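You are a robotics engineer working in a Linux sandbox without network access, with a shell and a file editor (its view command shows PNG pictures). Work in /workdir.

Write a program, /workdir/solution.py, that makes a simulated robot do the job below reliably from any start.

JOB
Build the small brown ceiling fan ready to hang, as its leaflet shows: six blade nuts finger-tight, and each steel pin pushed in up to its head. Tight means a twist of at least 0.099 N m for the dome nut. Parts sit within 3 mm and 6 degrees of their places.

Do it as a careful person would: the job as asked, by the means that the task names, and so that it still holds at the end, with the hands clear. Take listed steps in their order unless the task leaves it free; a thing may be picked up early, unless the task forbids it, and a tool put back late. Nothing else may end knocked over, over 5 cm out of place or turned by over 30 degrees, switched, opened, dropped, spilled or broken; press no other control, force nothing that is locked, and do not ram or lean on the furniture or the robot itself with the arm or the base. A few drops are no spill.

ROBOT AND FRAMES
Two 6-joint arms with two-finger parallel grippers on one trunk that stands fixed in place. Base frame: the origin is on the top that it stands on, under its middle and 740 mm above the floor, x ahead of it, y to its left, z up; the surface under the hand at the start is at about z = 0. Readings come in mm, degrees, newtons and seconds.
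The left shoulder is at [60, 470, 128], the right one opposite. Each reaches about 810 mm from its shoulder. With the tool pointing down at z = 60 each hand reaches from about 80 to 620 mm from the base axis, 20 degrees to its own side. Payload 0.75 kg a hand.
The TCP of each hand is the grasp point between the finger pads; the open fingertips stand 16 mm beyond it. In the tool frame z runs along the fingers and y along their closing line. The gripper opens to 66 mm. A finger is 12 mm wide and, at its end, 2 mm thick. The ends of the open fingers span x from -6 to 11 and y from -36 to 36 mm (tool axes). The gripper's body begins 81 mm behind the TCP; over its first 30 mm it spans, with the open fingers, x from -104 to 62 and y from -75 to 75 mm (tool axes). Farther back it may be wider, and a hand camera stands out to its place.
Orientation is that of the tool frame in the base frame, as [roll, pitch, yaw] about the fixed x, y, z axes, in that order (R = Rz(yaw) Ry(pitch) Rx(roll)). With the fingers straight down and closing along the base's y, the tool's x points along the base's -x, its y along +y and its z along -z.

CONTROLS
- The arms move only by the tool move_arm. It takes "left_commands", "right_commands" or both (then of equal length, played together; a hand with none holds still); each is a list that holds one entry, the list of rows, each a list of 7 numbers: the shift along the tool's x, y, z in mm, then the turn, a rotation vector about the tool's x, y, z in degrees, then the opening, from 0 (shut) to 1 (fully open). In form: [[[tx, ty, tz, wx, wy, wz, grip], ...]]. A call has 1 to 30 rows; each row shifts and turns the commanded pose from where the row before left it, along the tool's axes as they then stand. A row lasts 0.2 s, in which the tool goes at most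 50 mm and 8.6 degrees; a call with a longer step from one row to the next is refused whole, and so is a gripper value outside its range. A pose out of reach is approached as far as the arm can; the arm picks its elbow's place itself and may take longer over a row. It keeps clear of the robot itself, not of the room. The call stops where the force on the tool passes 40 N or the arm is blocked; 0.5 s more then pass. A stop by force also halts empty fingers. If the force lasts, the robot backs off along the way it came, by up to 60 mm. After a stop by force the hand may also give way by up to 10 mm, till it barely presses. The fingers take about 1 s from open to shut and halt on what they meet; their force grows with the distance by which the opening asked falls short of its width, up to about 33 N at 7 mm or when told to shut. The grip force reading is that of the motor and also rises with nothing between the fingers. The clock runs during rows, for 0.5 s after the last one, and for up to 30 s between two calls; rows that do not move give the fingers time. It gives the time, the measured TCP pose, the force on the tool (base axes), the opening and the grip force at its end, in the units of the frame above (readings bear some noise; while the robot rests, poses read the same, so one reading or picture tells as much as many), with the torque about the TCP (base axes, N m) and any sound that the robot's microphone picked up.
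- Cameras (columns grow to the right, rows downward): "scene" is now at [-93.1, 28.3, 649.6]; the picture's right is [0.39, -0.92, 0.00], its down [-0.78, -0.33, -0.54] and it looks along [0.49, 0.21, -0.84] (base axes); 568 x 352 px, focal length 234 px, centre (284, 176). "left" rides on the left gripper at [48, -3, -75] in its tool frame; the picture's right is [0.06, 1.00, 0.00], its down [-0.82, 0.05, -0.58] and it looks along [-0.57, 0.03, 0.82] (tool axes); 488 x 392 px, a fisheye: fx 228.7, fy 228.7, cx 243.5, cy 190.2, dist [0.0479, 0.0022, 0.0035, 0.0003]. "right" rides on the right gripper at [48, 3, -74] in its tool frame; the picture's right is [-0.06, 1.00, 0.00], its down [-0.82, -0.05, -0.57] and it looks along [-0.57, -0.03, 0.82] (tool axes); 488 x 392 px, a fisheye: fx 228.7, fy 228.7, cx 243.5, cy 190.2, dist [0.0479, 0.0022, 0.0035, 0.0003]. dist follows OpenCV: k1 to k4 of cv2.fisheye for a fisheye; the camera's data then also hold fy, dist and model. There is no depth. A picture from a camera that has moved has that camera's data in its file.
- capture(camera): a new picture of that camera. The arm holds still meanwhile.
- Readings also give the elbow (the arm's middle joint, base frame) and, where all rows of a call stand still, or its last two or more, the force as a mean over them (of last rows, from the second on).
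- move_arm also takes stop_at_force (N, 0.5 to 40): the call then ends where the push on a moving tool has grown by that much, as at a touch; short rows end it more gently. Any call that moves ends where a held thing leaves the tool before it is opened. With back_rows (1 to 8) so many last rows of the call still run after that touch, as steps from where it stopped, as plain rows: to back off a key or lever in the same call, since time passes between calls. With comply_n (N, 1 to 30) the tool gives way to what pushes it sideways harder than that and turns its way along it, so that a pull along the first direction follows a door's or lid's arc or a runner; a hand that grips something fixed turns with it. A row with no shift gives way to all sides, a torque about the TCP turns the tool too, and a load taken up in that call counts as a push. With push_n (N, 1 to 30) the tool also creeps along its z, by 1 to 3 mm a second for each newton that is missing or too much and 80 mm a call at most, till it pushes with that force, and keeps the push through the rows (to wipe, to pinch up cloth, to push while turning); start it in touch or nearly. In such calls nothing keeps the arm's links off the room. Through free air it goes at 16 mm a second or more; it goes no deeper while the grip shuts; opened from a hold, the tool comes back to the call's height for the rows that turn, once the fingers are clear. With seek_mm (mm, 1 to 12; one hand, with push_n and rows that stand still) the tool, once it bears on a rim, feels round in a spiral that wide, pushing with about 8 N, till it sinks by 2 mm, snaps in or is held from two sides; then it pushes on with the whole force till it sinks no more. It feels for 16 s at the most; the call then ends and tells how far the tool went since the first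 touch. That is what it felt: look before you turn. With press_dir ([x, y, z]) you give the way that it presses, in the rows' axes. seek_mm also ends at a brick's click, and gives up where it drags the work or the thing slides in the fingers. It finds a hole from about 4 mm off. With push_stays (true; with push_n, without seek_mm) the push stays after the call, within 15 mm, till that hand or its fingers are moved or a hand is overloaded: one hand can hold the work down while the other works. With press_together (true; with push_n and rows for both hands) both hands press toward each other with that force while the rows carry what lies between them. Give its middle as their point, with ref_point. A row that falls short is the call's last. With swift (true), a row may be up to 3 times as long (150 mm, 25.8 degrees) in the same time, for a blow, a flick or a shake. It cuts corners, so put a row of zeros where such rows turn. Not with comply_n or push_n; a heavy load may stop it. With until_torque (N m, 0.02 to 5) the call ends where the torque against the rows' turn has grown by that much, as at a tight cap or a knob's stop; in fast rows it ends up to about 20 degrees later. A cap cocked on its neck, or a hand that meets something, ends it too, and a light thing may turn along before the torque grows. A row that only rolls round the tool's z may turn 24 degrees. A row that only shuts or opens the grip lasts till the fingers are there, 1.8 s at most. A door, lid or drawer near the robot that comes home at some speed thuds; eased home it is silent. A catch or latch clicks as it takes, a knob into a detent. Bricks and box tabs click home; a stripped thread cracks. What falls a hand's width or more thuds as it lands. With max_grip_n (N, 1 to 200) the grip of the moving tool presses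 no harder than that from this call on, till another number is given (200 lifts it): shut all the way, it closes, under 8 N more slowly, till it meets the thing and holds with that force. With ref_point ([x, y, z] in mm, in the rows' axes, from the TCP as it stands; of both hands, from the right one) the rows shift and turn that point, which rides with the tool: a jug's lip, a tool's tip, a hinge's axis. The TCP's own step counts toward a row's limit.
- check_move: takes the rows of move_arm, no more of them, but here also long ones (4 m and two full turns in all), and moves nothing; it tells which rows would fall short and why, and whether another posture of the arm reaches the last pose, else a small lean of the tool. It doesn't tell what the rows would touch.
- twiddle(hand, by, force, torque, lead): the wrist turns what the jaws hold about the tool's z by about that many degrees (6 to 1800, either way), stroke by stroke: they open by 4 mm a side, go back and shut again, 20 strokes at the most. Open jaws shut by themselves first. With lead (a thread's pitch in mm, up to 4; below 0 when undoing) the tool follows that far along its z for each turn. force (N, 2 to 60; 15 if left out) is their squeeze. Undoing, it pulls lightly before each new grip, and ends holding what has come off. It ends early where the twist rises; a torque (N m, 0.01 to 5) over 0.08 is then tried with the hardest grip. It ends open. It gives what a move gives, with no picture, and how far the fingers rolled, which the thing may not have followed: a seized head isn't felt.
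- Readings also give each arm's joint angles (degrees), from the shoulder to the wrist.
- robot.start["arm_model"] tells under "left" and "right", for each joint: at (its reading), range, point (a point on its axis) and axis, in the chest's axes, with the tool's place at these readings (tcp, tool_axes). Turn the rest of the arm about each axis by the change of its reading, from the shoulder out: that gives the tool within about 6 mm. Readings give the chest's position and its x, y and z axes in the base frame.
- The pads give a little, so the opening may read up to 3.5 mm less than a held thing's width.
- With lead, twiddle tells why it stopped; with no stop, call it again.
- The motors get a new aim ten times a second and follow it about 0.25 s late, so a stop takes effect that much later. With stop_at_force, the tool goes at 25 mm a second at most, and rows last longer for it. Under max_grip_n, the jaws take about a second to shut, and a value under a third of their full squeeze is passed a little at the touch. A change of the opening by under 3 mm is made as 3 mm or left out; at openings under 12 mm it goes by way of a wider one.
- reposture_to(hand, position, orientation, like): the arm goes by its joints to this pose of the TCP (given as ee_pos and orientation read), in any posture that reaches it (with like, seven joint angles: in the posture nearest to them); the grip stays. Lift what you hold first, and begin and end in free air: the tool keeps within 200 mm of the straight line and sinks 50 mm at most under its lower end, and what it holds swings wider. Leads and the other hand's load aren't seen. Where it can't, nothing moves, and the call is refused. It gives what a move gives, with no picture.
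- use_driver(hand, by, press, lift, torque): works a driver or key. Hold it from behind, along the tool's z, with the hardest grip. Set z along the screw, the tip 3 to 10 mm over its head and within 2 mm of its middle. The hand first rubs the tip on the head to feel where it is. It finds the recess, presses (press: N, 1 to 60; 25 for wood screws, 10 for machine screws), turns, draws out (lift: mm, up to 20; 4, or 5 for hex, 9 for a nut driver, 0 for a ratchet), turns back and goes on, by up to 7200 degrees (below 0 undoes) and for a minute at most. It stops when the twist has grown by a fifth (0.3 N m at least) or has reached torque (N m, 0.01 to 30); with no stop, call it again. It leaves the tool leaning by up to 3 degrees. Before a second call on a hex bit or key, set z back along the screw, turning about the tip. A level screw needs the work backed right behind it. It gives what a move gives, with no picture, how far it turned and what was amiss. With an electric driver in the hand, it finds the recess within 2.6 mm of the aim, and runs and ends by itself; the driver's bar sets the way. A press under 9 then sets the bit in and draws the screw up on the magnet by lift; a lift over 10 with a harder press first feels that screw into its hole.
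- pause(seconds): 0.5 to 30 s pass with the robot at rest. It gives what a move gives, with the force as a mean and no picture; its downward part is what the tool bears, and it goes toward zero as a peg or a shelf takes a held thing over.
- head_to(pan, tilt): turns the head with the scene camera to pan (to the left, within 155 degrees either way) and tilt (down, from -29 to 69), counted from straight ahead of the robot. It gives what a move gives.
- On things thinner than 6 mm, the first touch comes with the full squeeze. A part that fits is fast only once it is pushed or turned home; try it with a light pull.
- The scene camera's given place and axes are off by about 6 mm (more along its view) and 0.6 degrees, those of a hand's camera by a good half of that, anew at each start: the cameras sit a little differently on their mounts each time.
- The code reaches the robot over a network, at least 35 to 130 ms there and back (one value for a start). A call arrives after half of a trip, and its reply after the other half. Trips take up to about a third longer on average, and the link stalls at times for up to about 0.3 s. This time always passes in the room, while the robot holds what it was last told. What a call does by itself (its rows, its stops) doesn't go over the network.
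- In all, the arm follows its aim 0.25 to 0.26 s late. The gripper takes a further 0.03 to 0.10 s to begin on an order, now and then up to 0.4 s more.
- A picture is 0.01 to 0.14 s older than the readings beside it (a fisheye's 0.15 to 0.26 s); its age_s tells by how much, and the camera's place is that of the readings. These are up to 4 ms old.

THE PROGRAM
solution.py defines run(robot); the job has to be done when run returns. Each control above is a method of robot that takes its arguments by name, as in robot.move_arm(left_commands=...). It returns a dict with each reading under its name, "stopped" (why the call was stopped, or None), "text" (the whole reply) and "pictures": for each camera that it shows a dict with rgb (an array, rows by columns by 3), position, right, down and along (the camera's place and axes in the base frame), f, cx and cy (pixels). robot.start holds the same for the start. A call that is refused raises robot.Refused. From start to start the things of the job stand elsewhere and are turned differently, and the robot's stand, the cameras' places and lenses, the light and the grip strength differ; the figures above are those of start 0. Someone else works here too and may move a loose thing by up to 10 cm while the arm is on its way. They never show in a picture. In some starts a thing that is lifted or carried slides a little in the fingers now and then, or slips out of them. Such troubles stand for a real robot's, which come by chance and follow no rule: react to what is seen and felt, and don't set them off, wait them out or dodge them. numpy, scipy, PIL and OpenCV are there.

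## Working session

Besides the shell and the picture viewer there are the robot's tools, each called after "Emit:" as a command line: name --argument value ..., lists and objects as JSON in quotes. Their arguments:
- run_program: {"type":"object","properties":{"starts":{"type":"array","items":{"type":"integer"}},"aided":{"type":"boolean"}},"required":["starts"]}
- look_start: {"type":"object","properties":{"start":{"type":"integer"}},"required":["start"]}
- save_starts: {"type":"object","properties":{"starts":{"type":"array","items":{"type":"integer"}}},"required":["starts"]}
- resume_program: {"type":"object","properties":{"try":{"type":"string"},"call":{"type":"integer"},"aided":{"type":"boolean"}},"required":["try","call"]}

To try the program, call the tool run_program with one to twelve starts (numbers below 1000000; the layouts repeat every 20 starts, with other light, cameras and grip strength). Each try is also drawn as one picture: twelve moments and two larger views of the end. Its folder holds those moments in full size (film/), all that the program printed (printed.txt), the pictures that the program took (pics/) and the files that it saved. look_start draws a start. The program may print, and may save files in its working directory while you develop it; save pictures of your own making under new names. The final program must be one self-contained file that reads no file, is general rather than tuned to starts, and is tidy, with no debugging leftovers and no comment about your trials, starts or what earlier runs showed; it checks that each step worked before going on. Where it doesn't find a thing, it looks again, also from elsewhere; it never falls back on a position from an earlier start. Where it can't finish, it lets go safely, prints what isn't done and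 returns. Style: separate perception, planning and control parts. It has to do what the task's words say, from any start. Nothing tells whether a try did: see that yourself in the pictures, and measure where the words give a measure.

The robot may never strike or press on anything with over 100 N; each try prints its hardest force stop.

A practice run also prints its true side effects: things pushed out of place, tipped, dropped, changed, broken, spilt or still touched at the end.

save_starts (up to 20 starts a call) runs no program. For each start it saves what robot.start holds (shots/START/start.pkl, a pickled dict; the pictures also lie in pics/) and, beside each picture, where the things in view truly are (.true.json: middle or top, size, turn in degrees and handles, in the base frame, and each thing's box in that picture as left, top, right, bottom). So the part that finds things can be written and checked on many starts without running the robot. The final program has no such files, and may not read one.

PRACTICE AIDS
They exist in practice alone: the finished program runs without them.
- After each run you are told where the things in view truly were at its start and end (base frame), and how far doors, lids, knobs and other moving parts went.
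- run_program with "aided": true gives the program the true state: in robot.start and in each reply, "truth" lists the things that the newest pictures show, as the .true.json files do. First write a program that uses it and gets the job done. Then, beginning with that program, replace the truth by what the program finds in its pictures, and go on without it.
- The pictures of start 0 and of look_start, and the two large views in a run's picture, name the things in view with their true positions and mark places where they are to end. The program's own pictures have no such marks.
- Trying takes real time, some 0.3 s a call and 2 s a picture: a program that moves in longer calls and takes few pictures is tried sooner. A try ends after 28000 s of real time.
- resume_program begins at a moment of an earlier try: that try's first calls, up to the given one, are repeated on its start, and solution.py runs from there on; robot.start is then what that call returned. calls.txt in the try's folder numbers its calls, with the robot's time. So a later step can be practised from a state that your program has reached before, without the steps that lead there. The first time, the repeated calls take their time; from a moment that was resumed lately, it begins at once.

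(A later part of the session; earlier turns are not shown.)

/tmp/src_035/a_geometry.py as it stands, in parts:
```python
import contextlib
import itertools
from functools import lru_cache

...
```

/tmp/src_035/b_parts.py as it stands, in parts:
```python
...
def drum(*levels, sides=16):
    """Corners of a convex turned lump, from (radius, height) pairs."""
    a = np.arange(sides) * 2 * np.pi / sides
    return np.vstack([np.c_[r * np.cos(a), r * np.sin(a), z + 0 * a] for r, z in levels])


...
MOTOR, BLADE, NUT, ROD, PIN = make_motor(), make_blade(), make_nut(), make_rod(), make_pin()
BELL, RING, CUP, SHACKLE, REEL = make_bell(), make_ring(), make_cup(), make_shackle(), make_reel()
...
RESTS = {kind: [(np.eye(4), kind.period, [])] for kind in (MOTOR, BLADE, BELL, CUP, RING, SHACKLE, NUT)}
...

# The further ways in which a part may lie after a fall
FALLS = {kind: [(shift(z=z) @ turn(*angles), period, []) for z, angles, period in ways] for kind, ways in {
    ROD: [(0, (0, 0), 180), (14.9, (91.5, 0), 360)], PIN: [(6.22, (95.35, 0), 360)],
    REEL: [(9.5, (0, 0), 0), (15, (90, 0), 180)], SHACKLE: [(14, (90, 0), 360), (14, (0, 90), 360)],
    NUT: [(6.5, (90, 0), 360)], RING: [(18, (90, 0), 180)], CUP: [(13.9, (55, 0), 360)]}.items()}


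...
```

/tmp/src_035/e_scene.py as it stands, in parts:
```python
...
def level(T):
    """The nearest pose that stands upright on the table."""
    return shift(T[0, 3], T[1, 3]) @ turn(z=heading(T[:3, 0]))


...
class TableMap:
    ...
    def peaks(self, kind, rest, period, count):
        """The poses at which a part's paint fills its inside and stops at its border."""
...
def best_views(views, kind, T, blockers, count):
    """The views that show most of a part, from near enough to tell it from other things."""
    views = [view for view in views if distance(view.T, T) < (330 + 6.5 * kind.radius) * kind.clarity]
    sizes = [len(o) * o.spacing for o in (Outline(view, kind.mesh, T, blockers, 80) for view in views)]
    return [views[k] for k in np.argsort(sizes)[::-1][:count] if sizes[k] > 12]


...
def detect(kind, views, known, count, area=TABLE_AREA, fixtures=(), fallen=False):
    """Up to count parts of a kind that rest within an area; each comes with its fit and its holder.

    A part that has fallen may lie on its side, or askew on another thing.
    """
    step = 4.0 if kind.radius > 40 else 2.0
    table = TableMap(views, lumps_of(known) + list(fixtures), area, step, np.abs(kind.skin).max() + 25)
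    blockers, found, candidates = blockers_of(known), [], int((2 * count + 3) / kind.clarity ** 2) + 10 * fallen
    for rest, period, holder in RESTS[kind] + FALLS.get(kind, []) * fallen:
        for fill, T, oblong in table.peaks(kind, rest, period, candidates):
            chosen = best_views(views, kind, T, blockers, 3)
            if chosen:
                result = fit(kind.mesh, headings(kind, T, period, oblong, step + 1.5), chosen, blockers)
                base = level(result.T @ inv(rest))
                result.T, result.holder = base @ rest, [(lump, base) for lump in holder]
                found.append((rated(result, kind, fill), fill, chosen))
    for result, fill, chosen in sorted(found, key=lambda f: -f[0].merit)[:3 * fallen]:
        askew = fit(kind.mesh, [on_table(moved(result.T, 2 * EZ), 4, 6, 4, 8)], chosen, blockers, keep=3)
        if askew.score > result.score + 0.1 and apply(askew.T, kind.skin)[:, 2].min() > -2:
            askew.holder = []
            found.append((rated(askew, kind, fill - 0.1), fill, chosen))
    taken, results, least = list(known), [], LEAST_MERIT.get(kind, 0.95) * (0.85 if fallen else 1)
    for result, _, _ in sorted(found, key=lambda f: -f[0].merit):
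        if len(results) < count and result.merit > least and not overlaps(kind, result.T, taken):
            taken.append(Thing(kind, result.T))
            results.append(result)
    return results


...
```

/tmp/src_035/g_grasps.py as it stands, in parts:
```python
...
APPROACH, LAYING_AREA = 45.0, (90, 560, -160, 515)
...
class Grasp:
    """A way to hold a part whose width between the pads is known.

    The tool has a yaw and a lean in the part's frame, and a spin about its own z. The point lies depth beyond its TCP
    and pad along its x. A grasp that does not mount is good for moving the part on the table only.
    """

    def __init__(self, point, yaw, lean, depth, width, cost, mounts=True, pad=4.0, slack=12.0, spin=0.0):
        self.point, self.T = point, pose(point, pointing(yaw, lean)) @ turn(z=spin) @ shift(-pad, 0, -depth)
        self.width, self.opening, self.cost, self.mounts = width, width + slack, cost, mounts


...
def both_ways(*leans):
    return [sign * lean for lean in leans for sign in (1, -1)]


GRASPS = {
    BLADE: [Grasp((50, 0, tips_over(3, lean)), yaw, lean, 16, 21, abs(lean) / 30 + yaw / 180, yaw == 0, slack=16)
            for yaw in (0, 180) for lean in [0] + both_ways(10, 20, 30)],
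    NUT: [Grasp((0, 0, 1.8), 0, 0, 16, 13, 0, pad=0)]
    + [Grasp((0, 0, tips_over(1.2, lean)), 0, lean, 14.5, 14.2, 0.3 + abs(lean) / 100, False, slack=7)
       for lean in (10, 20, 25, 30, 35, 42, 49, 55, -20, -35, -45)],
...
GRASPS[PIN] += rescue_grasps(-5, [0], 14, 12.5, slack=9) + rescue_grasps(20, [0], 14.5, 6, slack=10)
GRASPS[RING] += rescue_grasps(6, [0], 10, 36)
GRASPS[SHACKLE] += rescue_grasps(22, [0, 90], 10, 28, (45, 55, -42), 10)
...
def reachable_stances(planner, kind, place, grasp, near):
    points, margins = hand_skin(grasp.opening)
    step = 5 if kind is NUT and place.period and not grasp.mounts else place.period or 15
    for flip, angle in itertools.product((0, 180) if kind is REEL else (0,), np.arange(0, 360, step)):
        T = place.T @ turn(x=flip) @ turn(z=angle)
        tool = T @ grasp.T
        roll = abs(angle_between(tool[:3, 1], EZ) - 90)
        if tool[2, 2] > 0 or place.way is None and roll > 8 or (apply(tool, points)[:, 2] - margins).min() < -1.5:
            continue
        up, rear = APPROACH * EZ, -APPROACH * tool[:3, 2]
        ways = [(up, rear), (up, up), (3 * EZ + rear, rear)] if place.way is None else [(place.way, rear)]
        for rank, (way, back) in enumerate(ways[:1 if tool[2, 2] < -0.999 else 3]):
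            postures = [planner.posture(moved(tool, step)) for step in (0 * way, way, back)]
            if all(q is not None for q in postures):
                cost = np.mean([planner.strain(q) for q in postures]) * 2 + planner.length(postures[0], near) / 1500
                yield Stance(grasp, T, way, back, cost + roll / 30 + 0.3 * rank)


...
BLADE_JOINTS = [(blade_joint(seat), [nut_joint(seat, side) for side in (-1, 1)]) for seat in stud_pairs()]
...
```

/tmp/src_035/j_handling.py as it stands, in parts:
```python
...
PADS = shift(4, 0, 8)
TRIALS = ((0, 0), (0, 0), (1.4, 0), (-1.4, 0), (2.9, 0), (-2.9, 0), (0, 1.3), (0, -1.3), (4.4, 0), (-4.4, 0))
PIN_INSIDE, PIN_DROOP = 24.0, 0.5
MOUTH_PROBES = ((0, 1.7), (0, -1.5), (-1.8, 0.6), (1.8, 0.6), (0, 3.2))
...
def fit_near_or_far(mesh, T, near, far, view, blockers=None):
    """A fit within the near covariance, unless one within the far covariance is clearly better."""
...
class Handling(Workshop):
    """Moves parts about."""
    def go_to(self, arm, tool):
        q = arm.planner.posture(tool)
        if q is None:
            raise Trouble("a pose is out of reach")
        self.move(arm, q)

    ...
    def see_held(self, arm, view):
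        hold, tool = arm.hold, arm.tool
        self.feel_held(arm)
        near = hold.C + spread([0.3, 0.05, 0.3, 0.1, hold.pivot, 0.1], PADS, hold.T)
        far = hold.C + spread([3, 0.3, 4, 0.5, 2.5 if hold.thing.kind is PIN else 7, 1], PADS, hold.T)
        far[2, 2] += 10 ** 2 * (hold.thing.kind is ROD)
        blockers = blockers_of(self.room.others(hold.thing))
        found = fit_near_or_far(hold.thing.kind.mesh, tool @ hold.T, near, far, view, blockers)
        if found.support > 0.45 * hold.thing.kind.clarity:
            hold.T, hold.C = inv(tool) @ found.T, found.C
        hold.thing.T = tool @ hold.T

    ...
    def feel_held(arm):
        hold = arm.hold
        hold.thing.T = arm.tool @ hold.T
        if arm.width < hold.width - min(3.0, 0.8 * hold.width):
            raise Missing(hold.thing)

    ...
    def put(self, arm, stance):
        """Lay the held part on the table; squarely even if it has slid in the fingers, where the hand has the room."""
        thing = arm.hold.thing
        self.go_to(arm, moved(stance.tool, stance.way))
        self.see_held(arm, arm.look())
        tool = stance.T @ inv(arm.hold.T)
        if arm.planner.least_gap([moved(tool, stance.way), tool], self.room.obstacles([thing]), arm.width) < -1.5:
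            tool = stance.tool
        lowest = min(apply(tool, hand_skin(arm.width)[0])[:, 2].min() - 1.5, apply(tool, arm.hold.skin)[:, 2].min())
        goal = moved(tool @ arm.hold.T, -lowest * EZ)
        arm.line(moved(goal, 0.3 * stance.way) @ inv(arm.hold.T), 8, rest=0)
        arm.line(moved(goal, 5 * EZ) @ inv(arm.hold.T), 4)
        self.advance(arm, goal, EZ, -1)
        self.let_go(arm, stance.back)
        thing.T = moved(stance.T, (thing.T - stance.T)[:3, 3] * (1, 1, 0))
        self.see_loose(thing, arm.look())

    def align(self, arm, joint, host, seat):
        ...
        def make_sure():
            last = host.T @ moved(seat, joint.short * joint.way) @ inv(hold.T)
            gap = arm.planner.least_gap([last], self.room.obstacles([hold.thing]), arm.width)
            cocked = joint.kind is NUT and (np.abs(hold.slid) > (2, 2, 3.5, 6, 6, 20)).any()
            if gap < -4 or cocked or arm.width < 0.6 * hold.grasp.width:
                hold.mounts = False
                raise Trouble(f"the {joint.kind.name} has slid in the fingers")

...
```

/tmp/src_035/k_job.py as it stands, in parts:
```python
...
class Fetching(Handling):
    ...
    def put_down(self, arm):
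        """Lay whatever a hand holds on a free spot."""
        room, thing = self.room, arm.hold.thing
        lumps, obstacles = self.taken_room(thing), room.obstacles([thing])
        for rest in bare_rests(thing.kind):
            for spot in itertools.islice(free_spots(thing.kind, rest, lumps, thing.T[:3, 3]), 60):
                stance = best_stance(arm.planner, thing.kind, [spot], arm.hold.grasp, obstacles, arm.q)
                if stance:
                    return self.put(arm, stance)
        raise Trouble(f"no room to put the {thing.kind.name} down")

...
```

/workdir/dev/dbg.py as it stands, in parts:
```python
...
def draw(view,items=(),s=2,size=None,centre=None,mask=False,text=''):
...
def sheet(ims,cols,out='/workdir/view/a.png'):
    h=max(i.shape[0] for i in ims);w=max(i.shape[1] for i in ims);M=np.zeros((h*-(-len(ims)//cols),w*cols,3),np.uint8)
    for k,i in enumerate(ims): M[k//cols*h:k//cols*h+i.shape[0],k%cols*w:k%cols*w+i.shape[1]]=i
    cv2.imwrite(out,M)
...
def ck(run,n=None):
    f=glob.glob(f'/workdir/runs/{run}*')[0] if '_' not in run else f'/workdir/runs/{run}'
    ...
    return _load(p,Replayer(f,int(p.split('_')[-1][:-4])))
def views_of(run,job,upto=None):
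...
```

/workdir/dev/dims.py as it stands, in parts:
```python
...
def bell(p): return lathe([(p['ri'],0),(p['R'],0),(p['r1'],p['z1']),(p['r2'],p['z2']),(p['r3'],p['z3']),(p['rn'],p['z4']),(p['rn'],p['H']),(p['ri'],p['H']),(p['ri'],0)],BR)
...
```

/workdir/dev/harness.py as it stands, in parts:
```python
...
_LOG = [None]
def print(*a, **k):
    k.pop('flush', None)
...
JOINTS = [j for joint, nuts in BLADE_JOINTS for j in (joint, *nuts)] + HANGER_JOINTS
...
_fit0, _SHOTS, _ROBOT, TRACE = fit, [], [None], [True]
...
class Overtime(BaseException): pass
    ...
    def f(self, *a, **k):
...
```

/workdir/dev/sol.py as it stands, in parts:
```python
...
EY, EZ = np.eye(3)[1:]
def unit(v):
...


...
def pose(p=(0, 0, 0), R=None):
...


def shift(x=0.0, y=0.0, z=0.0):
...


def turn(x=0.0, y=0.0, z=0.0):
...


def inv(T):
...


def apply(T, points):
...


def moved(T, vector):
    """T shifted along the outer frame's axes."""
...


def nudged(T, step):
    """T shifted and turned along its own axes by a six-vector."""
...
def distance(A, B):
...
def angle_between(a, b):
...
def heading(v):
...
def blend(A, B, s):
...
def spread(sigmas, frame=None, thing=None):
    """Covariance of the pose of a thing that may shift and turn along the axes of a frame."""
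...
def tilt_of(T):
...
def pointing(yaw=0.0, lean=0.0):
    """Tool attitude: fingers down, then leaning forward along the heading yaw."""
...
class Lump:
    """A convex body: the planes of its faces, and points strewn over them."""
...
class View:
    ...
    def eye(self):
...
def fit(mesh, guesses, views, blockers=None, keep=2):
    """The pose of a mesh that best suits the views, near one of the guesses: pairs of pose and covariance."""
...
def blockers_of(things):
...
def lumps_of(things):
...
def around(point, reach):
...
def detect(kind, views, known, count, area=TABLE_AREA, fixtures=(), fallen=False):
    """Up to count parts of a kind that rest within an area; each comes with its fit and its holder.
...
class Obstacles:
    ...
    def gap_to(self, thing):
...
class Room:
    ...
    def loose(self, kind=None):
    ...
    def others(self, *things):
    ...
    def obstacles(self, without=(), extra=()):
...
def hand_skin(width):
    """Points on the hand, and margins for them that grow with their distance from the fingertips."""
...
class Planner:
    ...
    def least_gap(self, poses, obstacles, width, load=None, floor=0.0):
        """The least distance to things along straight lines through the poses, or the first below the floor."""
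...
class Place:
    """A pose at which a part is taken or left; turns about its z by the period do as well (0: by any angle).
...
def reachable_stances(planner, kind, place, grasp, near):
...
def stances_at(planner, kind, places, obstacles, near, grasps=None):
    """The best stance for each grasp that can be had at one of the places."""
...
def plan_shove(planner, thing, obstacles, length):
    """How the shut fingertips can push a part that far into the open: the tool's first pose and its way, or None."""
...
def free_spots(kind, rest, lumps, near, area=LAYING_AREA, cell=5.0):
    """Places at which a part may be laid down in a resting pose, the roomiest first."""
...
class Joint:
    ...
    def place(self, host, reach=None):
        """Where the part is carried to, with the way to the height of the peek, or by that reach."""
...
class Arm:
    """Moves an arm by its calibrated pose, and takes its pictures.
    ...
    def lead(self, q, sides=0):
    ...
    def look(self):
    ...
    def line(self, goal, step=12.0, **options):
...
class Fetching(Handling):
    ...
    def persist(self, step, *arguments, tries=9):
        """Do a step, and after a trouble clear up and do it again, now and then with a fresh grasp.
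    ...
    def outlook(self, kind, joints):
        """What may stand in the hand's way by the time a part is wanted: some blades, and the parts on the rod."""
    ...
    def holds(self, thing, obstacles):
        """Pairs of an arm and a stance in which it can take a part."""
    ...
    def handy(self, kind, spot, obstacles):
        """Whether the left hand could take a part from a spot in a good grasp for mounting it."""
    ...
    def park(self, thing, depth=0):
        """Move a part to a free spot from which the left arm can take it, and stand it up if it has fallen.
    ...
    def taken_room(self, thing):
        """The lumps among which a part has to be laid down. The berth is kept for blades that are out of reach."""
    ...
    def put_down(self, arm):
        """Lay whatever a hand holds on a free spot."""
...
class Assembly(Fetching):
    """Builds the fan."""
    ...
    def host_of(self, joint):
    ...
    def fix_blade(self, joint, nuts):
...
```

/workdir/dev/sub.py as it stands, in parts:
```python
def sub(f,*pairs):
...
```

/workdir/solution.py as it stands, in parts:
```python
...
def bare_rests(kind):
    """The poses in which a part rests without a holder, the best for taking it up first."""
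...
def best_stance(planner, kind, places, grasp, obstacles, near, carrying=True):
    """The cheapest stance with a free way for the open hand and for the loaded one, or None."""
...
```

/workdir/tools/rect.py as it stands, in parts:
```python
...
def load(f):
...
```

```bash
cd /workdir; export OPENBLAS_NUM_THREADS=1; cat > /tmp/e.py <<'E'
exec(open('dev/sub.py').read())
sub('src/j_handling.py',
('''        hold, tool = arm.hold, arm.tool
        self.feel_held(arm)
        near = hold.C + spread([0.3, 0.05, 0.3, 0.1, hold.pivot, 0.1], PADS, hold.T)
        far = hold.C + spread([3, 0.3, 4, 0.5, 2.5 if hold.thing.kind is PIN else 7, 1], PADS, hold.T)
        far[2, 2] += 10 ** 2 * (hold.thing.kind is ROD)
        blockers = blockers_of(self.room.others(hold.thing))
        found = fit_near_or_far(hold.thing.kind.mesh, tool @ hold.T, near, far, view, blockers)
        if found.support > 0.45 * hold.thing.kind.clarity:
''','''        """Follow the held part in the fingers, also where it has slid toward their tips and swung round."""
        hold, tool, kind = arm.hold, arm.tool, arm.hold.thing.kind
        self.feel_held(arm)
        near = hold.C + spread([0.3, 0.05, 0.3, 0.1, hold.pivot, 0.1], PADS, hold.T)
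        far = hold.C + spread([3, 0.3, 4, 0.5, 2.5 if kind is PIN else 7, 1], PADS, hold.T)
        far[2, 2] += 10 ** 2 * (kind is ROD)
        blockers = blockers_of(self.room.others(hold.thing))
        found = fit_near_or_far(kind.mesh, tool @ hold.T, near, far, view, blockers)
        if found.support < 0.68 * kind.clarity:
            guesses = [(tool @ PADS @ shift(z=z) @ turn(y=angle) @ inv(PADS) @ hold.T, far)
                       for z in (0, 8) for angle in range(-36, 37, 12)]
            swung = fit(kind.mesh, guesses, [view], blockers, keep=3)
            if swung.support > 0.65 * kind.clarity and swung.score > found.score + 0.12 and swung.count > found.count / 2:
                found = swung
        if found.support > 0.45 * kind.clarity:
'''),
('''        thing = arm.hold.thing
        self.go_to(arm, moved(stance.tool, stance.way))
        self.see_held(arm, arm.look())
        tool = stance.T @ inv(arm.hold.T)
        if arm.planner.least_gap([moved(tool, stance.way), tool], self.room.obstacles([thing]), arm.width) < -1.5:
            tool = stance.tool
        lowest = min(apply(tool, hand_skin(arm.width)[0])[:, 2].min() - 1.5, apply(tool, arm.hold.skin)[:, 2].min())
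        goal = moved(tool @ arm.hold.T, -lowest * EZ)
''','''        thing, obstacles = arm.hold.thing, self.room.obstacles([arm.hold.thing])

        def squared():
            T = stance.T @ inv(arm.hold.T)
            gap = arm.planner.least_gap([moved(T, stance.way), T], obstacles, arm.width)
            return T if gap >= -1.5 else stance.tool

        self.go_to(arm, moved(squared(), stance.way))
        self.see_held(arm, arm.look())
        tool = squared()
        hand, part = (apply(tool, skin)[:, 2].min() for skin in (hand_skin(arm.width)[0], arm.hold.skin))
        goal = moved(tool @ arm.hold.T, -min(hand - 1.5, max(part, -12)) * EZ)
'''),
('''        arm.line(moved(goal, 0.3 * stance.way) @ inv(arm.hold.T), 8, rest=0)
        arm.line(moved(goal, 5 * EZ) @ inv(arm.hold.T), 4)
''','''        arm.line(moved(goal, 0.3 * stance.way) @ inv(arm.hold.T), 8, rest=0, touching=part < -12)
        arm.line(moved(goal, 5 * EZ) @ inv(arm.hold.T), 4, touching=part < -12)
'''),
('''            cocked = joint.kind is NUT and (np.abs(hold.slid) > (2, 2, 3.5, 6, 6, 20)).any()
''','''            cocked = (np.abs(hold.slid) > MOST_SLIDE.get(joint.kind, np.inf)).any()
'''),
('''PIN_INSIDE, PIN_DROOP''','''MOST_SLIDE = {NUT: (2, 2, 3.5, 6, 6, 20), BLADE: (9, 4, 5, 6, 18, 6)}
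PIN_INSIDE, PIN_DROOP'''))
sub('src/b_parts.py',
('''# The further ways in which a part may lie after a fall
''','''# The further ways in which a part may lie after a fall. A blade may lean on the motor, which is then its holder
'''),
('''RING: [(18, (90, 0), 180)], CUP: [(13.9, (55, 0), 360)]}.items()}
''','''RING: [(18, (90, 0), 180)], CUP: [(13.9, (55, 0), 360)],
    BELL: [(51.6, (124.8, 0), 360), (43.3, (105.6, 0), 360)]}.items()}
FALLS[BLADE] = [(shift(z=z) @ turn(y=droop), 360, [Lump(drum((3, 0), (3, 60)))]) for z, droop in ((90, 22.5), (66, 16.5))]
'''))
sub('src/g_grasps.py',
('''GRASPS[RING] += rescue''','''GRASPS[BELL] += [Grasp((8 * np.sign(lean), side * 41, 10), 0, lean, 16, 4, 1.2, False)
                 for side in (-1, 1) for lean in both_ways(110, 125, 140, 155)]
GRASPS[RING] += rescue'''))
E
python /tmp/e.py; cat > /tmp/t.py <<'E'
exec(open('/workdir/dev/dbg.py').read())
import io
ims=[]
job=ck('035_start75',1050); _LOG[0]=None; TRACE[0]=False
room=job.room; bell=room.loose(BELL)[0]; room.things.remove(bell)
vs={v.n:v for v in views_of('035_start75',job,upto=1107) if v.n>1062}
spot=np.array([212,283,0.])
for ns in [(1069,1073),(1069,1073,1075)]:
    t=time.time(); r=detect(BELL,[vs[n] for n in ns],room.things,2,around(spot,120+BELL.radius),room.fixtures+room.boards,True)
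    _bi.print(ns,[(apply(f.T,BELL.middle),round(tilt_of(f.T)),round(f.merit,2),round(f.support,2)) for f in r],time.time()-t)
m=np.array([234,201,33.])
r=detect(BELL,[vs[n] for n in (1075,1099,1103,1106)],room.things,1,around(m,15+1.3*BELL.radius),room.fixtures,True)
_bi.print([(apply(f.T,BELL.middle),round(tilt_of(f.T)),round(f.merit,2),round(f.support,2),f.count) for f in r])
pickle.dump(r[0].T,open('/tmp/bellT.pkl','wb'))
ims+=[draw(vs[n],[(BELL.mesh,r[0].T)],s=2,size=200,centre=m) for n in (1075,1099,1103)]
sheet(ims,3)
E
cat > /tmp/t2.py <<'E'
exec(open('/workdir/dev/dbg.py').read())
ims=[]
job=ck('035_start74',354); _LOG[0]=None; TRACE[0]=False
room=job.room; b=min(room.loose(BLADE),key=lambda t:np.linalg.norm(t.middle-(367,-115,8))); room.things.remove(b)
vs=[v for v in views_of('035_start74',job,upto=450) if v.n>420]
_bi.print([v.n for v in vs])
spot=np.array([418,-10,0.])
for k in (2,3):
    t=time.time(); r=detect(BLADE,vs[:k],room.things,2,around(spot,120+BLADE.radius),room.fixtures+room.boards,True)
    _bi.print(k,[(apply(f.T,BLADE.middle),f.T[:3,3],round(tilt_of(f.T)),round(f.merit,2),round(f.support,2),f.count) for f in r],time.time()-t)
if r:
    pickle.dump(r[0].T,open('/tmp/bladeT.pkl','wb'))
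    sheet([draw(v,[(BLADE.mesh,r[0].T)],s=1.3,text=v.n) for v in vs[:3]],3,'/workdir/view/b.png')
E
python /tmp/t.py & python /tmp/t2.py; wait
```

```text
(1069, 1073) [(array([233.3 , 201.44,  32.77]), 125, np.float64(1.29), 0.81)] 1.9639787673950195
(1069, 1073, 1075) [(array([232.75, 200.76,  32.77]), 125, np.float64(1.31), 0.8)] 3.4916458129882812
[(array([231.96, 201.56,  32.77]), 125, np.float64(1.23), 0.77, 1271)]
[424, 427, 432, 434, 438, 442, 447]
2 [(array([ 305.05, -341.3 ,   42.64]), array([ 307.6 , -233.42,   66.  ]), 16, np.float64(1.2), 0.61, 199), (array([ 329.45, -364.04,   42.64]), array([ 309.91, -470.16,   66.  ]), 16, np.float64(1.06), 0.45, 248)] 4.761659622192383
3 [(array([418.02,  -3.85,  55.49]), array([372.37,  90.57,  90.  ]), 23, np.float64(1.35), 0.81, 787), (array([ 301.06, -350.54,   42.64]), array([ 263.77, -249.28,   66.  ]), 16, np.float64(1.03), 0.61, 211)] 7.1295130252838135
```

```bash
cd /workdir; export OPENBLAS_NUM_THREADS=1; cat > /tmp/e.py <<'E'
exec(open('dev/sub.py').read())
sub('src/b_parts.py',
('''# The further ways in which a part may lie after a fall. A blade may lean on the motor, which is then its holder
''','''# The further ways in which a part may lie after a fall: on the table, or with its origin on the motor
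'''),
('''FALLS[BLADE] = [(shift(z=z) @ turn(y=droop), 360, [Lump(drum((3, 0), (3, 60)))]) for z, droop in ((90, 22.5), (66, 16.5))]
''','''LEANS = {BLADE: [(shift(z=z) @ turn(y=droop), 360, []) for z, droop in ((90, 22.5), (72, 18))]}
'''))
sub('src/e_scene.py',
('''    for rest, period, holder in RESTS[kind] + FALLS.get(kind, []) * fallen:
        for fill, T, oblong in table.peaks(kind, rest, period, candidates):
            chosen = best_views(views, kind, T, blockers, 3)
            if chosen:
''','''    lying = RESTS[kind] + FALLS.get(kind, []) * fallen
    for k, (rest, period, holder) in enumerate(lying + LEANS.get(kind, []) * fallen):
        for fill, T, oblong in table.peaks(kind, rest, period, candidates):
            borne = k < len(lying) or any(t.kind is MOTOR and distance(level(T), t.T) < 115 for t in known)
            chosen = borne and best_views(views, kind, T, blockers, 3)
            if chosen:
'''))
E
python /tmp/e.py; cat > /tmp/t.py <<'E'
exec(open('/workdir/dev/dbg.py').read())
job=ck('035_start75',1050); _LOG[0]=None; TRACE[0]=False
room=job.room; bell=room.loose(BELL)[0]; bell.T=pickle.load(open('/tmp/bellT.pkl','rb'))
def desc(s): return 'grasp lean %d pt %s | world lean %d'%(angle_between(s.grasp.T[:3,2],-EZ),s.grasp.point,angle_between(s.tool[:3,2],-EZ))
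def reloc(self,arm,thing,spot):
    plan=self.plan(arm,thing,[spot]); _bi.print('relocate',arm.side,thing.kind.name,thing.middle,'->',apply(spot.T,thing.kind.middle),'tilt',round(tilt_of(spot.T)),plan and [desc(s) for s in plan]); thing.T=plan[1].T
Assembly.relocate=reloc
def shove(self,thing):
    _bi.print('shove',[(l,a.side,plan_shove(a.planner,thing,self.room.obstacles([thing]),l)) for l,a in itertools.product((60,),(self.left,))]); raise SystemExit
Assembly.shove=shove
j=JOINTS[11]; host=job.host_of(j)
for k in range(4):
    t=time.time(); plan=job.plan(job.left,bell,[j.place(host)])
    _bi.print('plan',plan and [desc(s) for s in plan],time.time()-t)
    if plan: break
    job.park(bell); _bi.print(time.time()-t)
E
cat > /tmp/t2.py <<'E'
exec(open('/workdir/dev/dbg.py').read())
ims=[]
job=ck('035_start74',354); _LOG[0]=None; TRACE[0]=False
room=job.room; b=min(room.loose(BLADE),key=lambda t:np.linalg.norm(t.middle-(367,-115,8))); room.things.remove(b)
vs=[v for v in views_of('035_start74',job,upto=435) if v.n>420]
spot=np.array([418,-10,0.])
for k in (2,3,4):
    t=time.time(); r=detect(BLADE,vs[:k][-3:],room.things,2,around(spot,120+BLADE.radius),room.fixtures+room.boards,True)
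    _bi.print(k,[(apply(f.T,BLADE.middle),f.T[:3,3],round(tilt_of(f.T)),round(f.merit,2),round(f.support,2),f.count) for f in r],time.time()-t)
b.T=r[0].T; room.things.append(b)
sheet([draw(v,[(BLADE.mesh,r[0].T)],s=1.3,text=v.n) for v in vs[1:4]],3,'/workdir/view/b.png')
def desc(s): return 'grasp lean %d pt %s | world lean %d'%(angle_between(s.grasp.T[:3,2],-EZ),s.grasp.point,angle_between(s.tool[:3,2],-EZ))
j=JOINTS[3]; plan=job.plan(job.left,b,[j.place(job.motor)]); _bi.print('plan',plan and [desc(s) for s in plan])
E
python /tmp/t.py & python /tmp/t2.py; wait
```

```text
plan None 0.00583338737487793
shove [(60, 'left', None)]
2 [(array([398.84,   6.85,  62.05]), array([305.2 ,  54.08,  96.59]), 24, np.float64(0.88), 0.61, 566)] 2.6688075065612793
3 [(array([418.02,  -3.85,  55.49]), array([372.37,  90.57,  90.  ]), 23, np.float64(1.35), 0.81, 787)] 3.6330502033233643
4 [(array([419.32,  -2.84,  55.49]), array([373.2 ,  91.35,  90.  ]), 23, np.float64(1.34), 0.78, 738)] 4.6440489292144775
plan ['grasp lean 19 pt (50, 0, np.float64(4.7785047452934775)) | world lean 2', 'grasp lean 19 pt (50, 0, np.float64(4.7785047452934775)) | world lean 19']
```

```bash
cd /workdir; export OPENBLAS_NUM_THREADS=1; cat > /tmp/t.py <<'E'
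exec(open('/workdir/dev/dbg.py').read())
job=ck('035_start75',1050); _LOG[0]=None; TRACE[0]=False
room=job.room; bell=room.loose(BELL)[0]; bell.T=pickle.load(open('/tmp/bellT.pkl','rb'))
_bi.print(bell.T, [(t.kind.name,t.middle) for t in room.loose()])
P=job.left.planner; obs=room.obstacles([bell])
for g in GRASPS[BELL]:
    for s in reachable_stances(P,BELL,Place(bell.T,0),g,job.left.q):
        away=moved(s.tool,s.way); load=apply(inv(g.T),BELL.skin)
        _bi.print(g.point,'lean %d world %d h%d'%(angle_between(g.T[:3,2],-EZ),angle_between(s.tool[:3,2],-EZ),heading(-s.tool[:3,0])),s.way,s.back,
          round(P.least_gap([s.tool,moved(s.tool,s.back)],obs,g.opening,floor=-50),1),round(P.least_gap([s.tool,away],obs,g.width,floor=-50),1),round(P.least_gap([blend(s.tool,away,.2),away],obs,g.width,load,floor=-50),1))
_bi.print(obs.gap_to(bell))
E
python /tmp/t.py
```

```text
[[  0.95   0.17   0.24 223.91]
 [  0.3   -0.54  -0.78 227.43]
 [  0.     0.82  -0.57  51.6 ]
 [  0.     0.     0.     1.  ]] [('bell canopy', array([231.96, 201.56,  32.77])), ('cup canopy', array([267.75, 380.7 ,  27.  ])), ('trim ring', array([336.47, 275.42,   6.  ])), ('reel', array([270.  , 282.09,  15.51])), ('pin', array([478.32, 410.53,  14.3 ])), ('pin', array([518.45, 410.5 ,  14.3 ])), ('shackle', array([359.53, 408.79,  30.76]))]
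(np.int64(8), -41, 10) lean 110 world 14 h-72 [ 0.  0. 45.] [  3.42 -10.98  43.51] -4.0 -4.0 -4.9
(np.int64(8), -41, 10) lean 110 world 14 h-72 [ 0.  0. 45.] [ 0.  0. 45.] -4.0 -4.0 -4.9
(np.int64(8), -41, 10) lean 110 world 14 h-72 [  3.42 -10.98  46.51] [  3.42 -10.98  43.51] -4.0 -4.0 -5.0
(np.int64(-8), -41, 10) lean 110 world 14 h107 [ 0.  0. 45.] [  3.42 -10.98  43.51] -5.9 -3.7 -5.0
(np.int64(-8), -41, 10) lean 110 world 14 h107 [ 0.  0. 45.] [ 0.  0. 45.] -4.8 -3.7 -5.0
(np.int64(-8), -41, 10) lean 110 world 14 h107 [  3.42 -10.98  46.51] [  3.42 -10.98  43.51] -5.9 -5.9 -5.9
(np.int64(8), -41, 10) lean 125 world 0 h-72 [ 0.  0. 45.] [-0.05  0.15 45.  ] -1.7 -1.2 -4.9
(np.int64(-8), -41, 10) lean 125 world 0 h107 [ 0.  0. 45.] [-0.05  0.15 45.  ] 1.8 1.8 -5.0
(np.int64(8), -41, 10) lean 140 world 15 h-72 [ 0.  0. 45.] [-3.51 11.27 43.43] 5.9 7.6 -4.9
(np.int64(8), -41, 10) lean 140 world 15 h-72 [ 0.  0. 45.] [ 0.  0. 45.] 5.9 7.6 -4.9
(np.int64(8), -41, 10) lean 140 world 15 h-72 [-3.51 11.27 46.43] [-3.51 11.27 43.43] 5.9 7.6 -2.8
(np.int64(-8), -41, 10) lean 140 world 15 h107 [ 0.  0. 45.] [-3.51 11.27 43.43] 10.3 11.4 -4.8
(np.int64(-8), -41, 10) lean 140 world 15 h107 [ 0.  0. 45.] [ 0.  0. 45.] 10.3 11.4 -4.8
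(np.int64(-8), -41, 10) lean 140 world 15 h107 [-3.51 11.27 46.43] [-3.51 11.27 43.43] 10.3 11.4 -2.8
(np.int64(-8), -41, 10) lean 155 world 30 h107 [ 0.  0. 45.] [-6.73 21.61 38.89] 14.6 15.0 -5.0
(np.int64(-8), -41, 10) lean 155 world 30 h107 [ 0.  0. 45.] [ 0.  0. 45.] 12.7 15.0 -5.0
(np.int64(-8), -41, 10) lean 155 world 30 h107 [-6.73 21.61 41.89] [-6.73 21.61 38.89] 14.6 16.4 0.0
(np.int64(8), 41, 10) lean 110 world 14 h-72 [ 0.  0. 45.] [  3.42 -10.98  43.51] -11.0 -5.4 -4.8
(np.int64(8), 41, 10) lean 110 world 14 h-72 [ 0.  0. 45.] [ 0.  0. 45.] -5.4 -5.4 -4.8
(np.int64(8), 41, 10) lean 110 world 14 h-72 [  3.42 -10.98  46.51] [  3.42 -10.98  43.51] -11.0 -11.0 -11.0
(np.int64(8), 41, 10) lean 125 world 0 h-72 [ 0.  0. 45.] [-0.05  0.15 45.  ] -1.6 -0.5 -4.9
(np.int64(8), 41, 10) lean 140 world 15 h-72 [ 0.  0. 45.] [-3.51 11.27 43.43] 5.6 6.7 -4.9
(np.int64(8), 41, 10) lean 140 world 15 h-72 [ 0.  0. 45.] [ 0.  0. 45.] 5.6 6.7 -4.9
(np.int64(8), 41, 10) lean 140 world 15 h-72 [-3.51 11.27 46.43] [-3.51 11.27 43.43] 5.6 6.7 -2.8
(np.int64(-8), 41, 10) lean 140 world 15 h107 [ 0.  0. 45.] [-3.51 11.27 43.43] 10.3 12.3 -5.0
(np.int64(-8), 41, 10) lean 140 world 15 h107 [ 0.  0. 45.] [ 0.  0. 45.] 10.3 12.3 -5.0
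(np.int64(-8), 41, 10) lean 140 world 15 h107 [-3.51 11.27 46.43] [-3.51 11.27 43.43] 10.3 12.3 -2.8
(np.int64(8), 41, 10) lean 155 world 30 h-72 [ 0.  0. 45.] [-6.73 21.61 38.89] 13.9 15.3 -4.9
(np.int64(8), 41, 10) lean 155 world 30 h-72 [ 0.  0. 45.] [ 0.  0. 45.] 13.3 15.3 -4.9
(np.int64(8), 41, 10) lean 155 world 30 h-72 [-6.73 21.61 41.89] [-6.73 21.61 38.89] 13.9 15.3 0.0
1.4575733454087967
```

```bash
cd /workdir; export OPENBLAS_NUM_THREADS=1; cat > /tmp/e.py <<'E'
exec(open('dev/sub.py').read())
sub('src/g_grasps.py',
('''        for rank, (way, back) in enumerate(ways[:1 if tool[2, 2] < -0.999 else 3]):
''','''        if place.way is None and not grasp.mounts and tilt_of(T) > 30:
            ways.append((0.4 * up + APPROACH * unit(rear * (1, 1, 0)), rear))
        for rank, (way, back) in enumerate(ways[:1] if tool[2, 2] < -0.999 else ways):
'''))
E
python /tmp/e.py; cat > /tmp/t.py <<'E'
exec(open('/workdir/dev/dbg.py').read())
job=ck('035_start75',1050); _LOG[0]=None; TRACE[0]=False
room=job.room; bell=room.loose(BELL)[0]; bell.T=pickle.load(open('/tmp/bellT.pkl','rb'))
if len(sys.argv)>1: bell.T=shift(200,-20)@turn(z=float(sys.argv[1]))@FALLS[BELL][int(sys.argv[2])][0]
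def desc(s): return 'grasp lean %d pt %s | world lean %d way %s'%(angle_between(s.grasp.T[:3,2],-EZ),np.array(s.grasp.point),angle_between(s.tool[:3,2],-EZ),s.way)
def reloc(self,arm,thing,spot):
    plan=self.plan(arm,thing,[spot]); _bi.print('relocate',arm.side,thing.kind.name,thing.middle,'->',apply(spot.T,thing.kind.middle),'tilt',round(tilt_of(spot.T)),plan and [desc(s) for s in plan]); thing.T=plan[1].T
Assembly.relocate=reloc
def shove(self,thing):
    _bi.print('shove',[(l,a.side,plan_shove(a.planner,thing,self.room.obstacles([thing]),l)) for l,a in itertools.product((60,),(self.left,))]); raise SystemExit
Assembly.shove=shove
j=JOINTS[11]; host=job.host_of(j)
for k in range(4):
    t=time.time(); plan=job.plan(job.left,bell,[j.place(host)])
    _bi.print('plan',plan and [desc(s) for s in plan],time.time()-t)
    if plan: break
    job.park(bell); _bi.print(time.time()-t)
E
(timeout 60 python /tmp/t.py > /tmp/o1; ) & (timeout 60 python /tmp/t.py 60 1 > /tmp/o2); wait; cat /tmp/o1 /tmp/o2
```

```text
plan None 0.0065457820892333984
shove [(60, 'left', None)]
plan None 0.007550477981567383
relocate right bell canopy [227.53 -35.89  34.43] -> [330. -80.  33.] tilt 0 ['grasp lean 68 pt [ 0.   0.  60.5] | world lean 37 way [ 0.  0. 45.]', 'grasp lean 68 pt [ 0.   0.  60.5] | world lean 68 way [ 0.  0. 45.]']
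1.2952475547790527
plan ['grasp lean 59 pt [ 0.   0.  60.5] | world lean 59 way [ 0.  0. 45.]', 'grasp lean 59 pt [ 0.   0.  60.5] | world lean 59 way [  0.   0. 219.]'] 1.700164794921875
```

```bash
cd /workdir; export OPENBLAS_NUM_THREADS=1; cat > /tmp/t3.py <<'E'
exec(open('/workdir/dev/dbg.py').read())
job=ck('035_start75',1050); _LOG[0]=None; TRACE[0]=False
room=job.room; bell=room.loose(BELL)[0]; bell.T=pickle.load(open('/tmp/bellT.pkl','rb'))
def desc(s): return 'grasp lean %d pt %s | world lean %d h%d way %s'%(angle_between(s.grasp.T[:3,2],-EZ),np.array(s.grasp.point),angle_between(s.tool[:3,2],-EZ),heading(-s.tool[:3,0]),s.way)
obs=room.obstacles([bell])
for a,s in job.holds(bell,obs): _bi.print(a.side,desc(s))
P=job.left.planner
for yaw in range(-135,181,45):
    T=shift(250,-60)@turn(z=yaw)@FALLS[BELL][0][0]
    _bi.print(yaw,[desc(s) for s in stances_at(P,BELL,[Place(T,0)],obs,job.left.q,GRASPS[BELL][:7])])
lumps=job.taken_room(bell)+lumps_of([bell])
spots=list(itertools.islice(free_spots(BELL,np.eye(4),lumps,bell.T[:3,3]),40))
_bi.print([tuple(s.T[:2,3].astype(int).tolist()) for s in spots])
later=room.obstacles([bell],job.outlook(BELL,[]))
_bi.print([desc(s) for s in stances_at(P,BELL,[s for s in spots if job.handy(BELL,s,later)],later,job.left.q)])
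spots=list(itertools.islice(free_spots(BELL,FALLS[BELL][0][0],lumps,bell.T[:3,3]),250))
_bi.print(len(spots),[(*s.T[:2,3].astype(int).tolist(),int(heading(s.T[:3,0]))) for s in spots[:30]])
E
timeout 60 python /tmp/t3.py
```

```text
left grasp lean 140 pt [  8 -41  10] | world lean 15 h-72 way [-13.38  42.97  18.  ]
left grasp lean 140 pt [ -8 -41  10] | world lean 15 h107 way [-13.38  42.97  18.  ]
left grasp lean 155 pt [ -8 -41  10] | world lean 30 h107 way [-6.73 21.61 41.89]
left grasp lean 140 pt [ 8 41 10] | world lean 15 h-72 way [-13.38  42.97  18.  ]
left grasp lean 155 pt [ 8 41 10] | world lean 30 h-72 way [-6.73 21.61 41.89]
-135 []
-90 []
-45 []
0 []
45 []
90 []
135 []
180 []
[(200, 10), (220, -20), (260, -30), (200, -50), (290, -50), (240, -60), (180, -20), (240, 10), (170, 30), (320, -70), (290, -10), (170, -70), (170, 310), (270, -80), (220, 40), (220, -90), (150, 280), (320, -30), (350, -90), (170, 350), (150, 0), (150, -40), (150, -100), (300, -100), (470, 200), (470, 100)]
['grasp lean 51 pt [ 0.   0.  60.5] | world lean 51 h-30 way [ 0.  0. 45.]', 'grasp lean 59 pt [ 0.   0.  60.5] | world lean 59 h-30 way [ 0.  0. 45.]', 'grasp lean 68 pt [ 0.   0.  60.5] | world lean 68 h-30 way [ 0.  0. 45.]', 'grasp lean 48 pt [ 0.   0.  60.5] | world lean 48 h150 way [ 0.  0. 45.]', 'grasp lean 55 pt [ 0.   0.  60.5] | world lean 55 h150 way [ 0.  0. 45.]', 'grasp lean 0 pt [ 0.  0. 54.] | world lean 0 h-165 way [ 0.  0. 45.]', 'grasp lean 24 pt [ 0.   0.  56.2] | world lean 24 h-105 way [ 0.  0. 45.]']
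220 [(200, 20, 0), (230, 0, 0), (220, 10, -45), (190, 20, 45), (200, -20, 0), (260, -20, 0), (220, -10, 45), (250, -10, -45), (190, 10, 89), (220, 0, -89), (220, -30, -45), (250, -30, 45), (190, -30, 45), (280, -30, -45), (220, -10, 89), (250, -20, -89), (210, 0, -135), (250, -30, 89), (190, -30, 89), (220, -40, -89), (190, -10, 135), (220, -50, 45), (280, -40, -89), (240, -20, -135), (220, -50, 89), (280, -50, 45), (220, -30, 135), (230, -40, 0), (250, -50, -45), (210, -10, 180)]
```

```bash
cd /workdir; export OPENBLAS_NUM_THREADS=1; cat > /tmp/e.py <<'E'
exec(open('dev/sub.py').read())
sub('src/g_grasps.py',
('''GRASPS[BELL] += [Grasp((8 *''','''GRASPS[BELL] += [Grasp((0, 0, 60.5), 0, lean, 9, 34, 1.0, False) for lean in (77, 81, -63)]
GRASPS[BELL] += [Grasp((8 *'''))
E
python /tmp/e.py; (timeout 60 python /tmp/t.py > /tmp/o1; ) & (timeout 60 python /tmp/t.py 150 0 > /tmp/o2); wait; cat /tmp/o1 /tmp/o2
```

```text
plan None 0.00674128532409668
relocate left bell canopy [231.96 201.56  32.77] -> [282.9  -60.    32.77] tilt 125 ['grasp lean 140 pt [  8 -41  10] | world lean 15 way [-13.38  42.97  18.  ]', 'grasp lean 140 pt [  8 -41  10] | world lean 15 way [ 0.  0. 45.]']
7.92193078994751
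plan None 0.006113767623901367
relocate right bell canopy [282.9  -60.    32.77] -> [180.  20.  33.] tilt 0 ['grasp lean 81 pt [ 0.   0.  60.5] | world lean 43 way [ 0.  0. 45.]', 'grasp lean 81 pt [ 0.   0.  60.5] | world lean 81 way [ 0.  0. 45.]']
1.37697434425354
plan ['grasp lean 51 pt [ 0.   0.  60.5] | world lean 51 way [ 0.  0. 45.]', 'grasp lean 51 pt [ 0.   0.  60.5] | world lean 52 way [  0.   0. 219.]'] 1.7069461345672607
plan None 0.006751537322998047
relocate left bell canopy [213.55   3.47  32.77] -> [302.9  -70.    32.77] tilt 125 ['grasp lean 110 pt [-8 41 10] | world lean 14 way [ 0.  0. 45.]', 'grasp lean 110 pt [-8 41 10] | world lean 14 way [ 0.  0. 45.]']
4.565469264984131
plan None 0.006593465805053711
relocate right bell canopy [302.9  -70.    32.77] -> [190.  10.  33.] tilt 0 ['grasp lean 81 pt [ 0.   0.  60.5] | world lean 43 way [ 0.  0. 45.]', 'grasp lean 81 pt [ 0.   0.  60.5] | world lean 81 way [ 0.  0. 45.]']
1.7777583599090576
plan ['grasp lean 51 pt [ 0.   0.  60.5] | world lean 51 way [ 0.  0. 45.]', 'grasp lean 51 pt [ 0.   0.  60.5] | world lean 52 way [  0.   0. 219.]'] 1.6422572135925293
```

```bash
cd /workdir; export OPENBLAS_NUM_THREADS=1; cat > /tmp/e.py <<'E'
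exec(open('dev/sub.py').read())
sub('src/g_grasps.py',
('''    The tool has a yaw and a lean in the part's frame, and a spin about its own z. The point lies depth beyond its TCP
    and pad along its x. A grasp that does not mount is good for moving the part on the table only.
    """

    def __init__(self, point, yaw, lean, depth, width, cost, mounts=True, pad=4.0, slack=12.0, spin=0.0):
        self.point, self.T = point, pose(point, pointing(yaw, lean)) @ turn(z=spin) @ shift(-pad, 0, -depth)
''','''    The tool has a yaw and a lean in the part's frame, a cant about the part's x and a spin about its own z. The point
    lies depth beyond its TCP and pad along its x. A grasp that does not mount only moves the part on the table.
    """

    def __init__(self, point, yaw, lean, depth, width, cost, mounts=True, pad=4.0, slack=12.0, spin=0.0, cant=0.0):
        self.T = pose(point) @ turn(x=cant) @ pose(R=pointing(yaw, lean)) @ turn(z=spin) @ shift(-pad, 0, -depth)
'''),
('''        self.width, self.opening, self.cost, self.mounts = width, width + slack, cost, mounts
''','''        self.point, self.width, self.opening, self.cost, self.mounts = point, width, width + slack, cost, mounts
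'''),
('''0, lean, 16, 4, 1.2, False)''','''0, lean, 16, 4, 1.2, False, cant=15 * side)'''))
sub('src/j_handling.py',
('''            if swung.support > 0.65 * kind.clarity and swung.score > found.score + 0.12 and swung.count > found.count / 2:
                found = swung
''','''            better = swung.score > found.score + 0.12 and swung.count > found.count / 2
            found = swung if better and swung.support > 0.65 * kind.clarity else found
'''))
E
python /tmp/e.py; cat > /tmp/r.py <<'E'
exec(open('/workdir/dev/dbg.py').read())
import io
job=ck('035_start74',354); _ROBOT[0]=job.robot; _LOG[0]=io.StringIO(); TRACE[0]=True
try: job.persist(job.check_blade,JOINTS[0]); job.fix_blade(*BLADE_JOINTS[1])
except EOFError as e: _bi.print('end',e)
_bi.print(_LOG[0].getvalue()[-1500:])
arm=job.left
if arm.hold:
    _bi.print('slid',arm.hold.slid)
    class Fake:
        live=False; n=0; Refused=Exception
    def send(self,aims,rest=2,**o):
        if len(aims): self.aim=aims[-1]; self.q=self.aim-self.lead(self.aim)
        return False
    Arm.send=send; Arm.fix_aim=lambda s:None; Arm.look=lambda s:None; Handling.see_held=lambda s,a,v:None; Handling.see_loose=lambda s,t,v:_bi.print('laid',t.T[:3,3],tilt_of(t.T))
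    arm.hold.T=nudged(PADS,np.array([5,0,14,0,34,0.]))@inv(PADS)@inv(arm.hold.grasp.T)
    lg=Handling.let_go; Handling.let_go=staticmethod(lambda a,b=None:(_bi.print('let go',(a.tool@a.hold.T)[:3,3],tilt_of(a.tool@a.hold.T),'tool lean',angle_between(a.tool[:3,2],-EZ)),lg(a,b)))
    job.put_down(arm)
E
(timeout 60 python /tmp/t.py > /tmp/o1; tools/build.sh; python tools/lint.py | tail -5 >> /tmp/o1 ) & (timeout 90 python /tmp/r.py > /tmp/o2 2>&1); wait; cat /tmp/o1 /tmp/o2
```

```text
plan None 0.008315324783325195
relocate left bell canopy [231.96 201.56  32.77] -> [230.84  10.84  32.77] tilt 125 ['grasp lean 137 pt [ -8 -41  10] | world lean 13 way [-8.5  44.19 18.  ]', 'grasp lean 137 pt [ -8 -41  10] | world lean 13 way [ 0.  0. 45.]']
10.078888654708862
plan None 0.006779670715332031
relocate right bell canopy [230.84  10.84  32.77] -> [310. -80.  33.] tilt 0 ['grasp lean 63 pt [ 0.   0.  60.5] | world lean 61 way [ 0.  0. 45.]', 'grasp lean 63 pt [ 0.   0.  60.5] | world lean 62 way [ 0.  0. 45.]']
1.3005475997924805
plan ['grasp lean 59 pt [ 0.   0.  60.5] | world lean 59 way [ 0.  0. 45.]', 'grasp lean 59 pt [ 0.   0.  60.5] | world lean 59 way [  0.   0. 219.]'] 1.7716550827026367
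unused globals: ['blade_joint', 'nut_joint', 'run']
unused methods: []
unused attrs: []
unknown attrs: ['AXES', 'FRICTION', 'FRICTION_PER_NM', 'REACH', 'SAG', 'SAG_PER_NM', 'SCATTER', 'SIGMAS', 'WRIST_STIFFNESS']
long lines: []
end replay diverges at 402: move_arm
 -0.67]
   @379 held tool [ 310.91 -118.41   59.74] width 21.2 gripF 33.4 F [1.3, 0.9, -4.8] Tq [0.14, 0.0, -0.05] bias [ 0.   -0.04 -0.1   0.    0.11  0.  ]
     hold [-0.36 -0.24 -2.27  0.19 -0.37 -0.68]
> put right lean0/h0  @379
   #381 see_held s0.76 n456 c0.61  moved(tool axes) [ 0.01 -0.   -0.07 -0.07 -0.14 -0.01]
   #381 see_held+far s0.77 n454 c0.63  moved(tool axes) [ 0.03  0.25 -1.43 -1.14  0.33  0.11]
> advance right  [0. 0. 1.] -1.00  @383
< advance -0.46
   @384  tool [181.92 -91.1   17.08] width 21.2 gripF 32.8 F [0.1, 0.9, 2.6] Tq [-0.12, -0.07, -0.05] bias [-0.17  0.02 -0.14  0.23 -0.01  0.09]
   #388 see_loose s0.77 n648 c0.65  moved(tool axes) [-0.33  0.08 -0.65  0.18  0.09  0.58]
> take left blade(238,-91,8) lean9/h0  @389
   #391 see_loose s0.85 n664 c0.72  moved(tool axes) [ 0.62 -1.81 -0.13 -0.3  -0.    0.17]
   settle 2 calls -> 0.55
   #399 see_held s0.44 n428 c0.43  moved(tool axes) [ 1.99  0.19  3.5  -0.33 -4.32 -0.58]
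   #399 see_held+far s0.63 n427 c0.57  moved(tool axes) [ 3.2   0.3  11.4   0.14  2.77 -0.84]
   #399 see_held s0.85 n396 c0.62  moved(tool axes) [ 9.75 -0.4  17.78  0.16 44.03  0.09]
   @399 held tool [178.91 -93.42  59.35] width 21.2 gripF 33.0 F [0.3, -1.5, -5.0] Tq [-0.12, -0.12, 0.01] bias [ 0.   -0.22  0.13  0.   -0.02  0.02]
     hold [ 2.36 -0.22 12.62  0.18  7.59 -0.4 ]
> insert left blade#3 motor(332,146,69)   @399
> align left blade#3 motor(332,146,69)   @399
trouble: the blade has slid in the fingers
> withdraw left  @399

slid [ 2.36 -0.22 12.62  0.18  7.59 -0.4 ]
let go [128.12 -79.72  36.91] 33.957507281338124 tool lean 10.042695929333638
laid [128.12 -79.72   0.  ] 0.0
```

```bash
cd /workdir; export OPENBLAS_NUM_THREADS=1; cat > /tmp/e.py <<'E'
exec(open('dev/sub.py').read())
sub('src/a_geometry.py',('import contextlib\n','import contextlib\nimport copy\n'))
sub('src/k_job.py',
('''        """Lay whatever a hand holds on a free spot."""
        room, thing = self.room, arm.hold.thing
        lumps, obstacles = self.taken_room(thing), room.obstacles([thing])
        for rest in bare_rests(thing.kind):
            for spot in itertools.islice(free_spots(thing.kind, rest, lumps, thing.T[:3, 3]), 60):
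                stance = best_stance(arm.planner, thing.kind, [spot], arm.hold.grasp, obstacles, arm.q)
''','''        """Lay whatever a hand holds on a free spot, best on one that suits the way it sits in the fingers now."""
        room, thing, actual = self.room, arm.hold.thing, copy.copy(arm.hold.grasp)
        lumps, obstacles, actual.T = self.taken_room(thing), room.obstacles([thing]), inv(arm.hold.T)
        for rest, grasp in itertools.product(bare_rests(thing.kind), (actual, arm.hold.grasp)):
            for spot in itertools.islice(free_spots(thing.kind, rest, lumps, thing.T[:3, 3]), 60):
                stance = best_stance(arm.planner, thing.kind, [spot], grasp, obstacles, arm.q)
'''))
E
python /tmp/e.py; timeout 90 python /tmp/r.py 2>&1 | tail -4; tools/build.sh; python tools/lint.py | tail -5; tail -12 solution.py; python -c "import ast;ast.parse(open('solution.py').read())"; cp -r src /tmp/src_036
```

```text
slid [ 2.36 -0.22 12.62  0.18  7.59 -0.4 ]
let go [128.12 -79.72  36.91] 33.957507281338124 tool lean 10.042695929333638
laid [128.12 -79.72   0.  ] 0.0
unused globals: ['blade_joint', 'nut_joint', 'run']
unused methods: []
unused attrs: []
unknown attrs: ['AXES', 'FRICTION', 'FRICTION_PER_NM', 'REACH', 'SAG', 'SAG_PER_NM', 'SCATTER', 'SIGMAS', 'WRIST_STIFFNESS']
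long lines: []
            except Trouble as trouble:
                print(f"could not clear the hands: {trouble}")


def run(robot):
    job = Assembly(robot)
    try:
        job.build()
    except Trouble as trouble:
        joints = [j for joint, nuts in BLADE_JOINTS for j in (joint, *nuts)] + HANGER_JOINTS
        print(f"Stopped, as {trouble}. Not done:", ", ".join(j.kind.name for j in joints if j not in job.done))
    job.finish()
```

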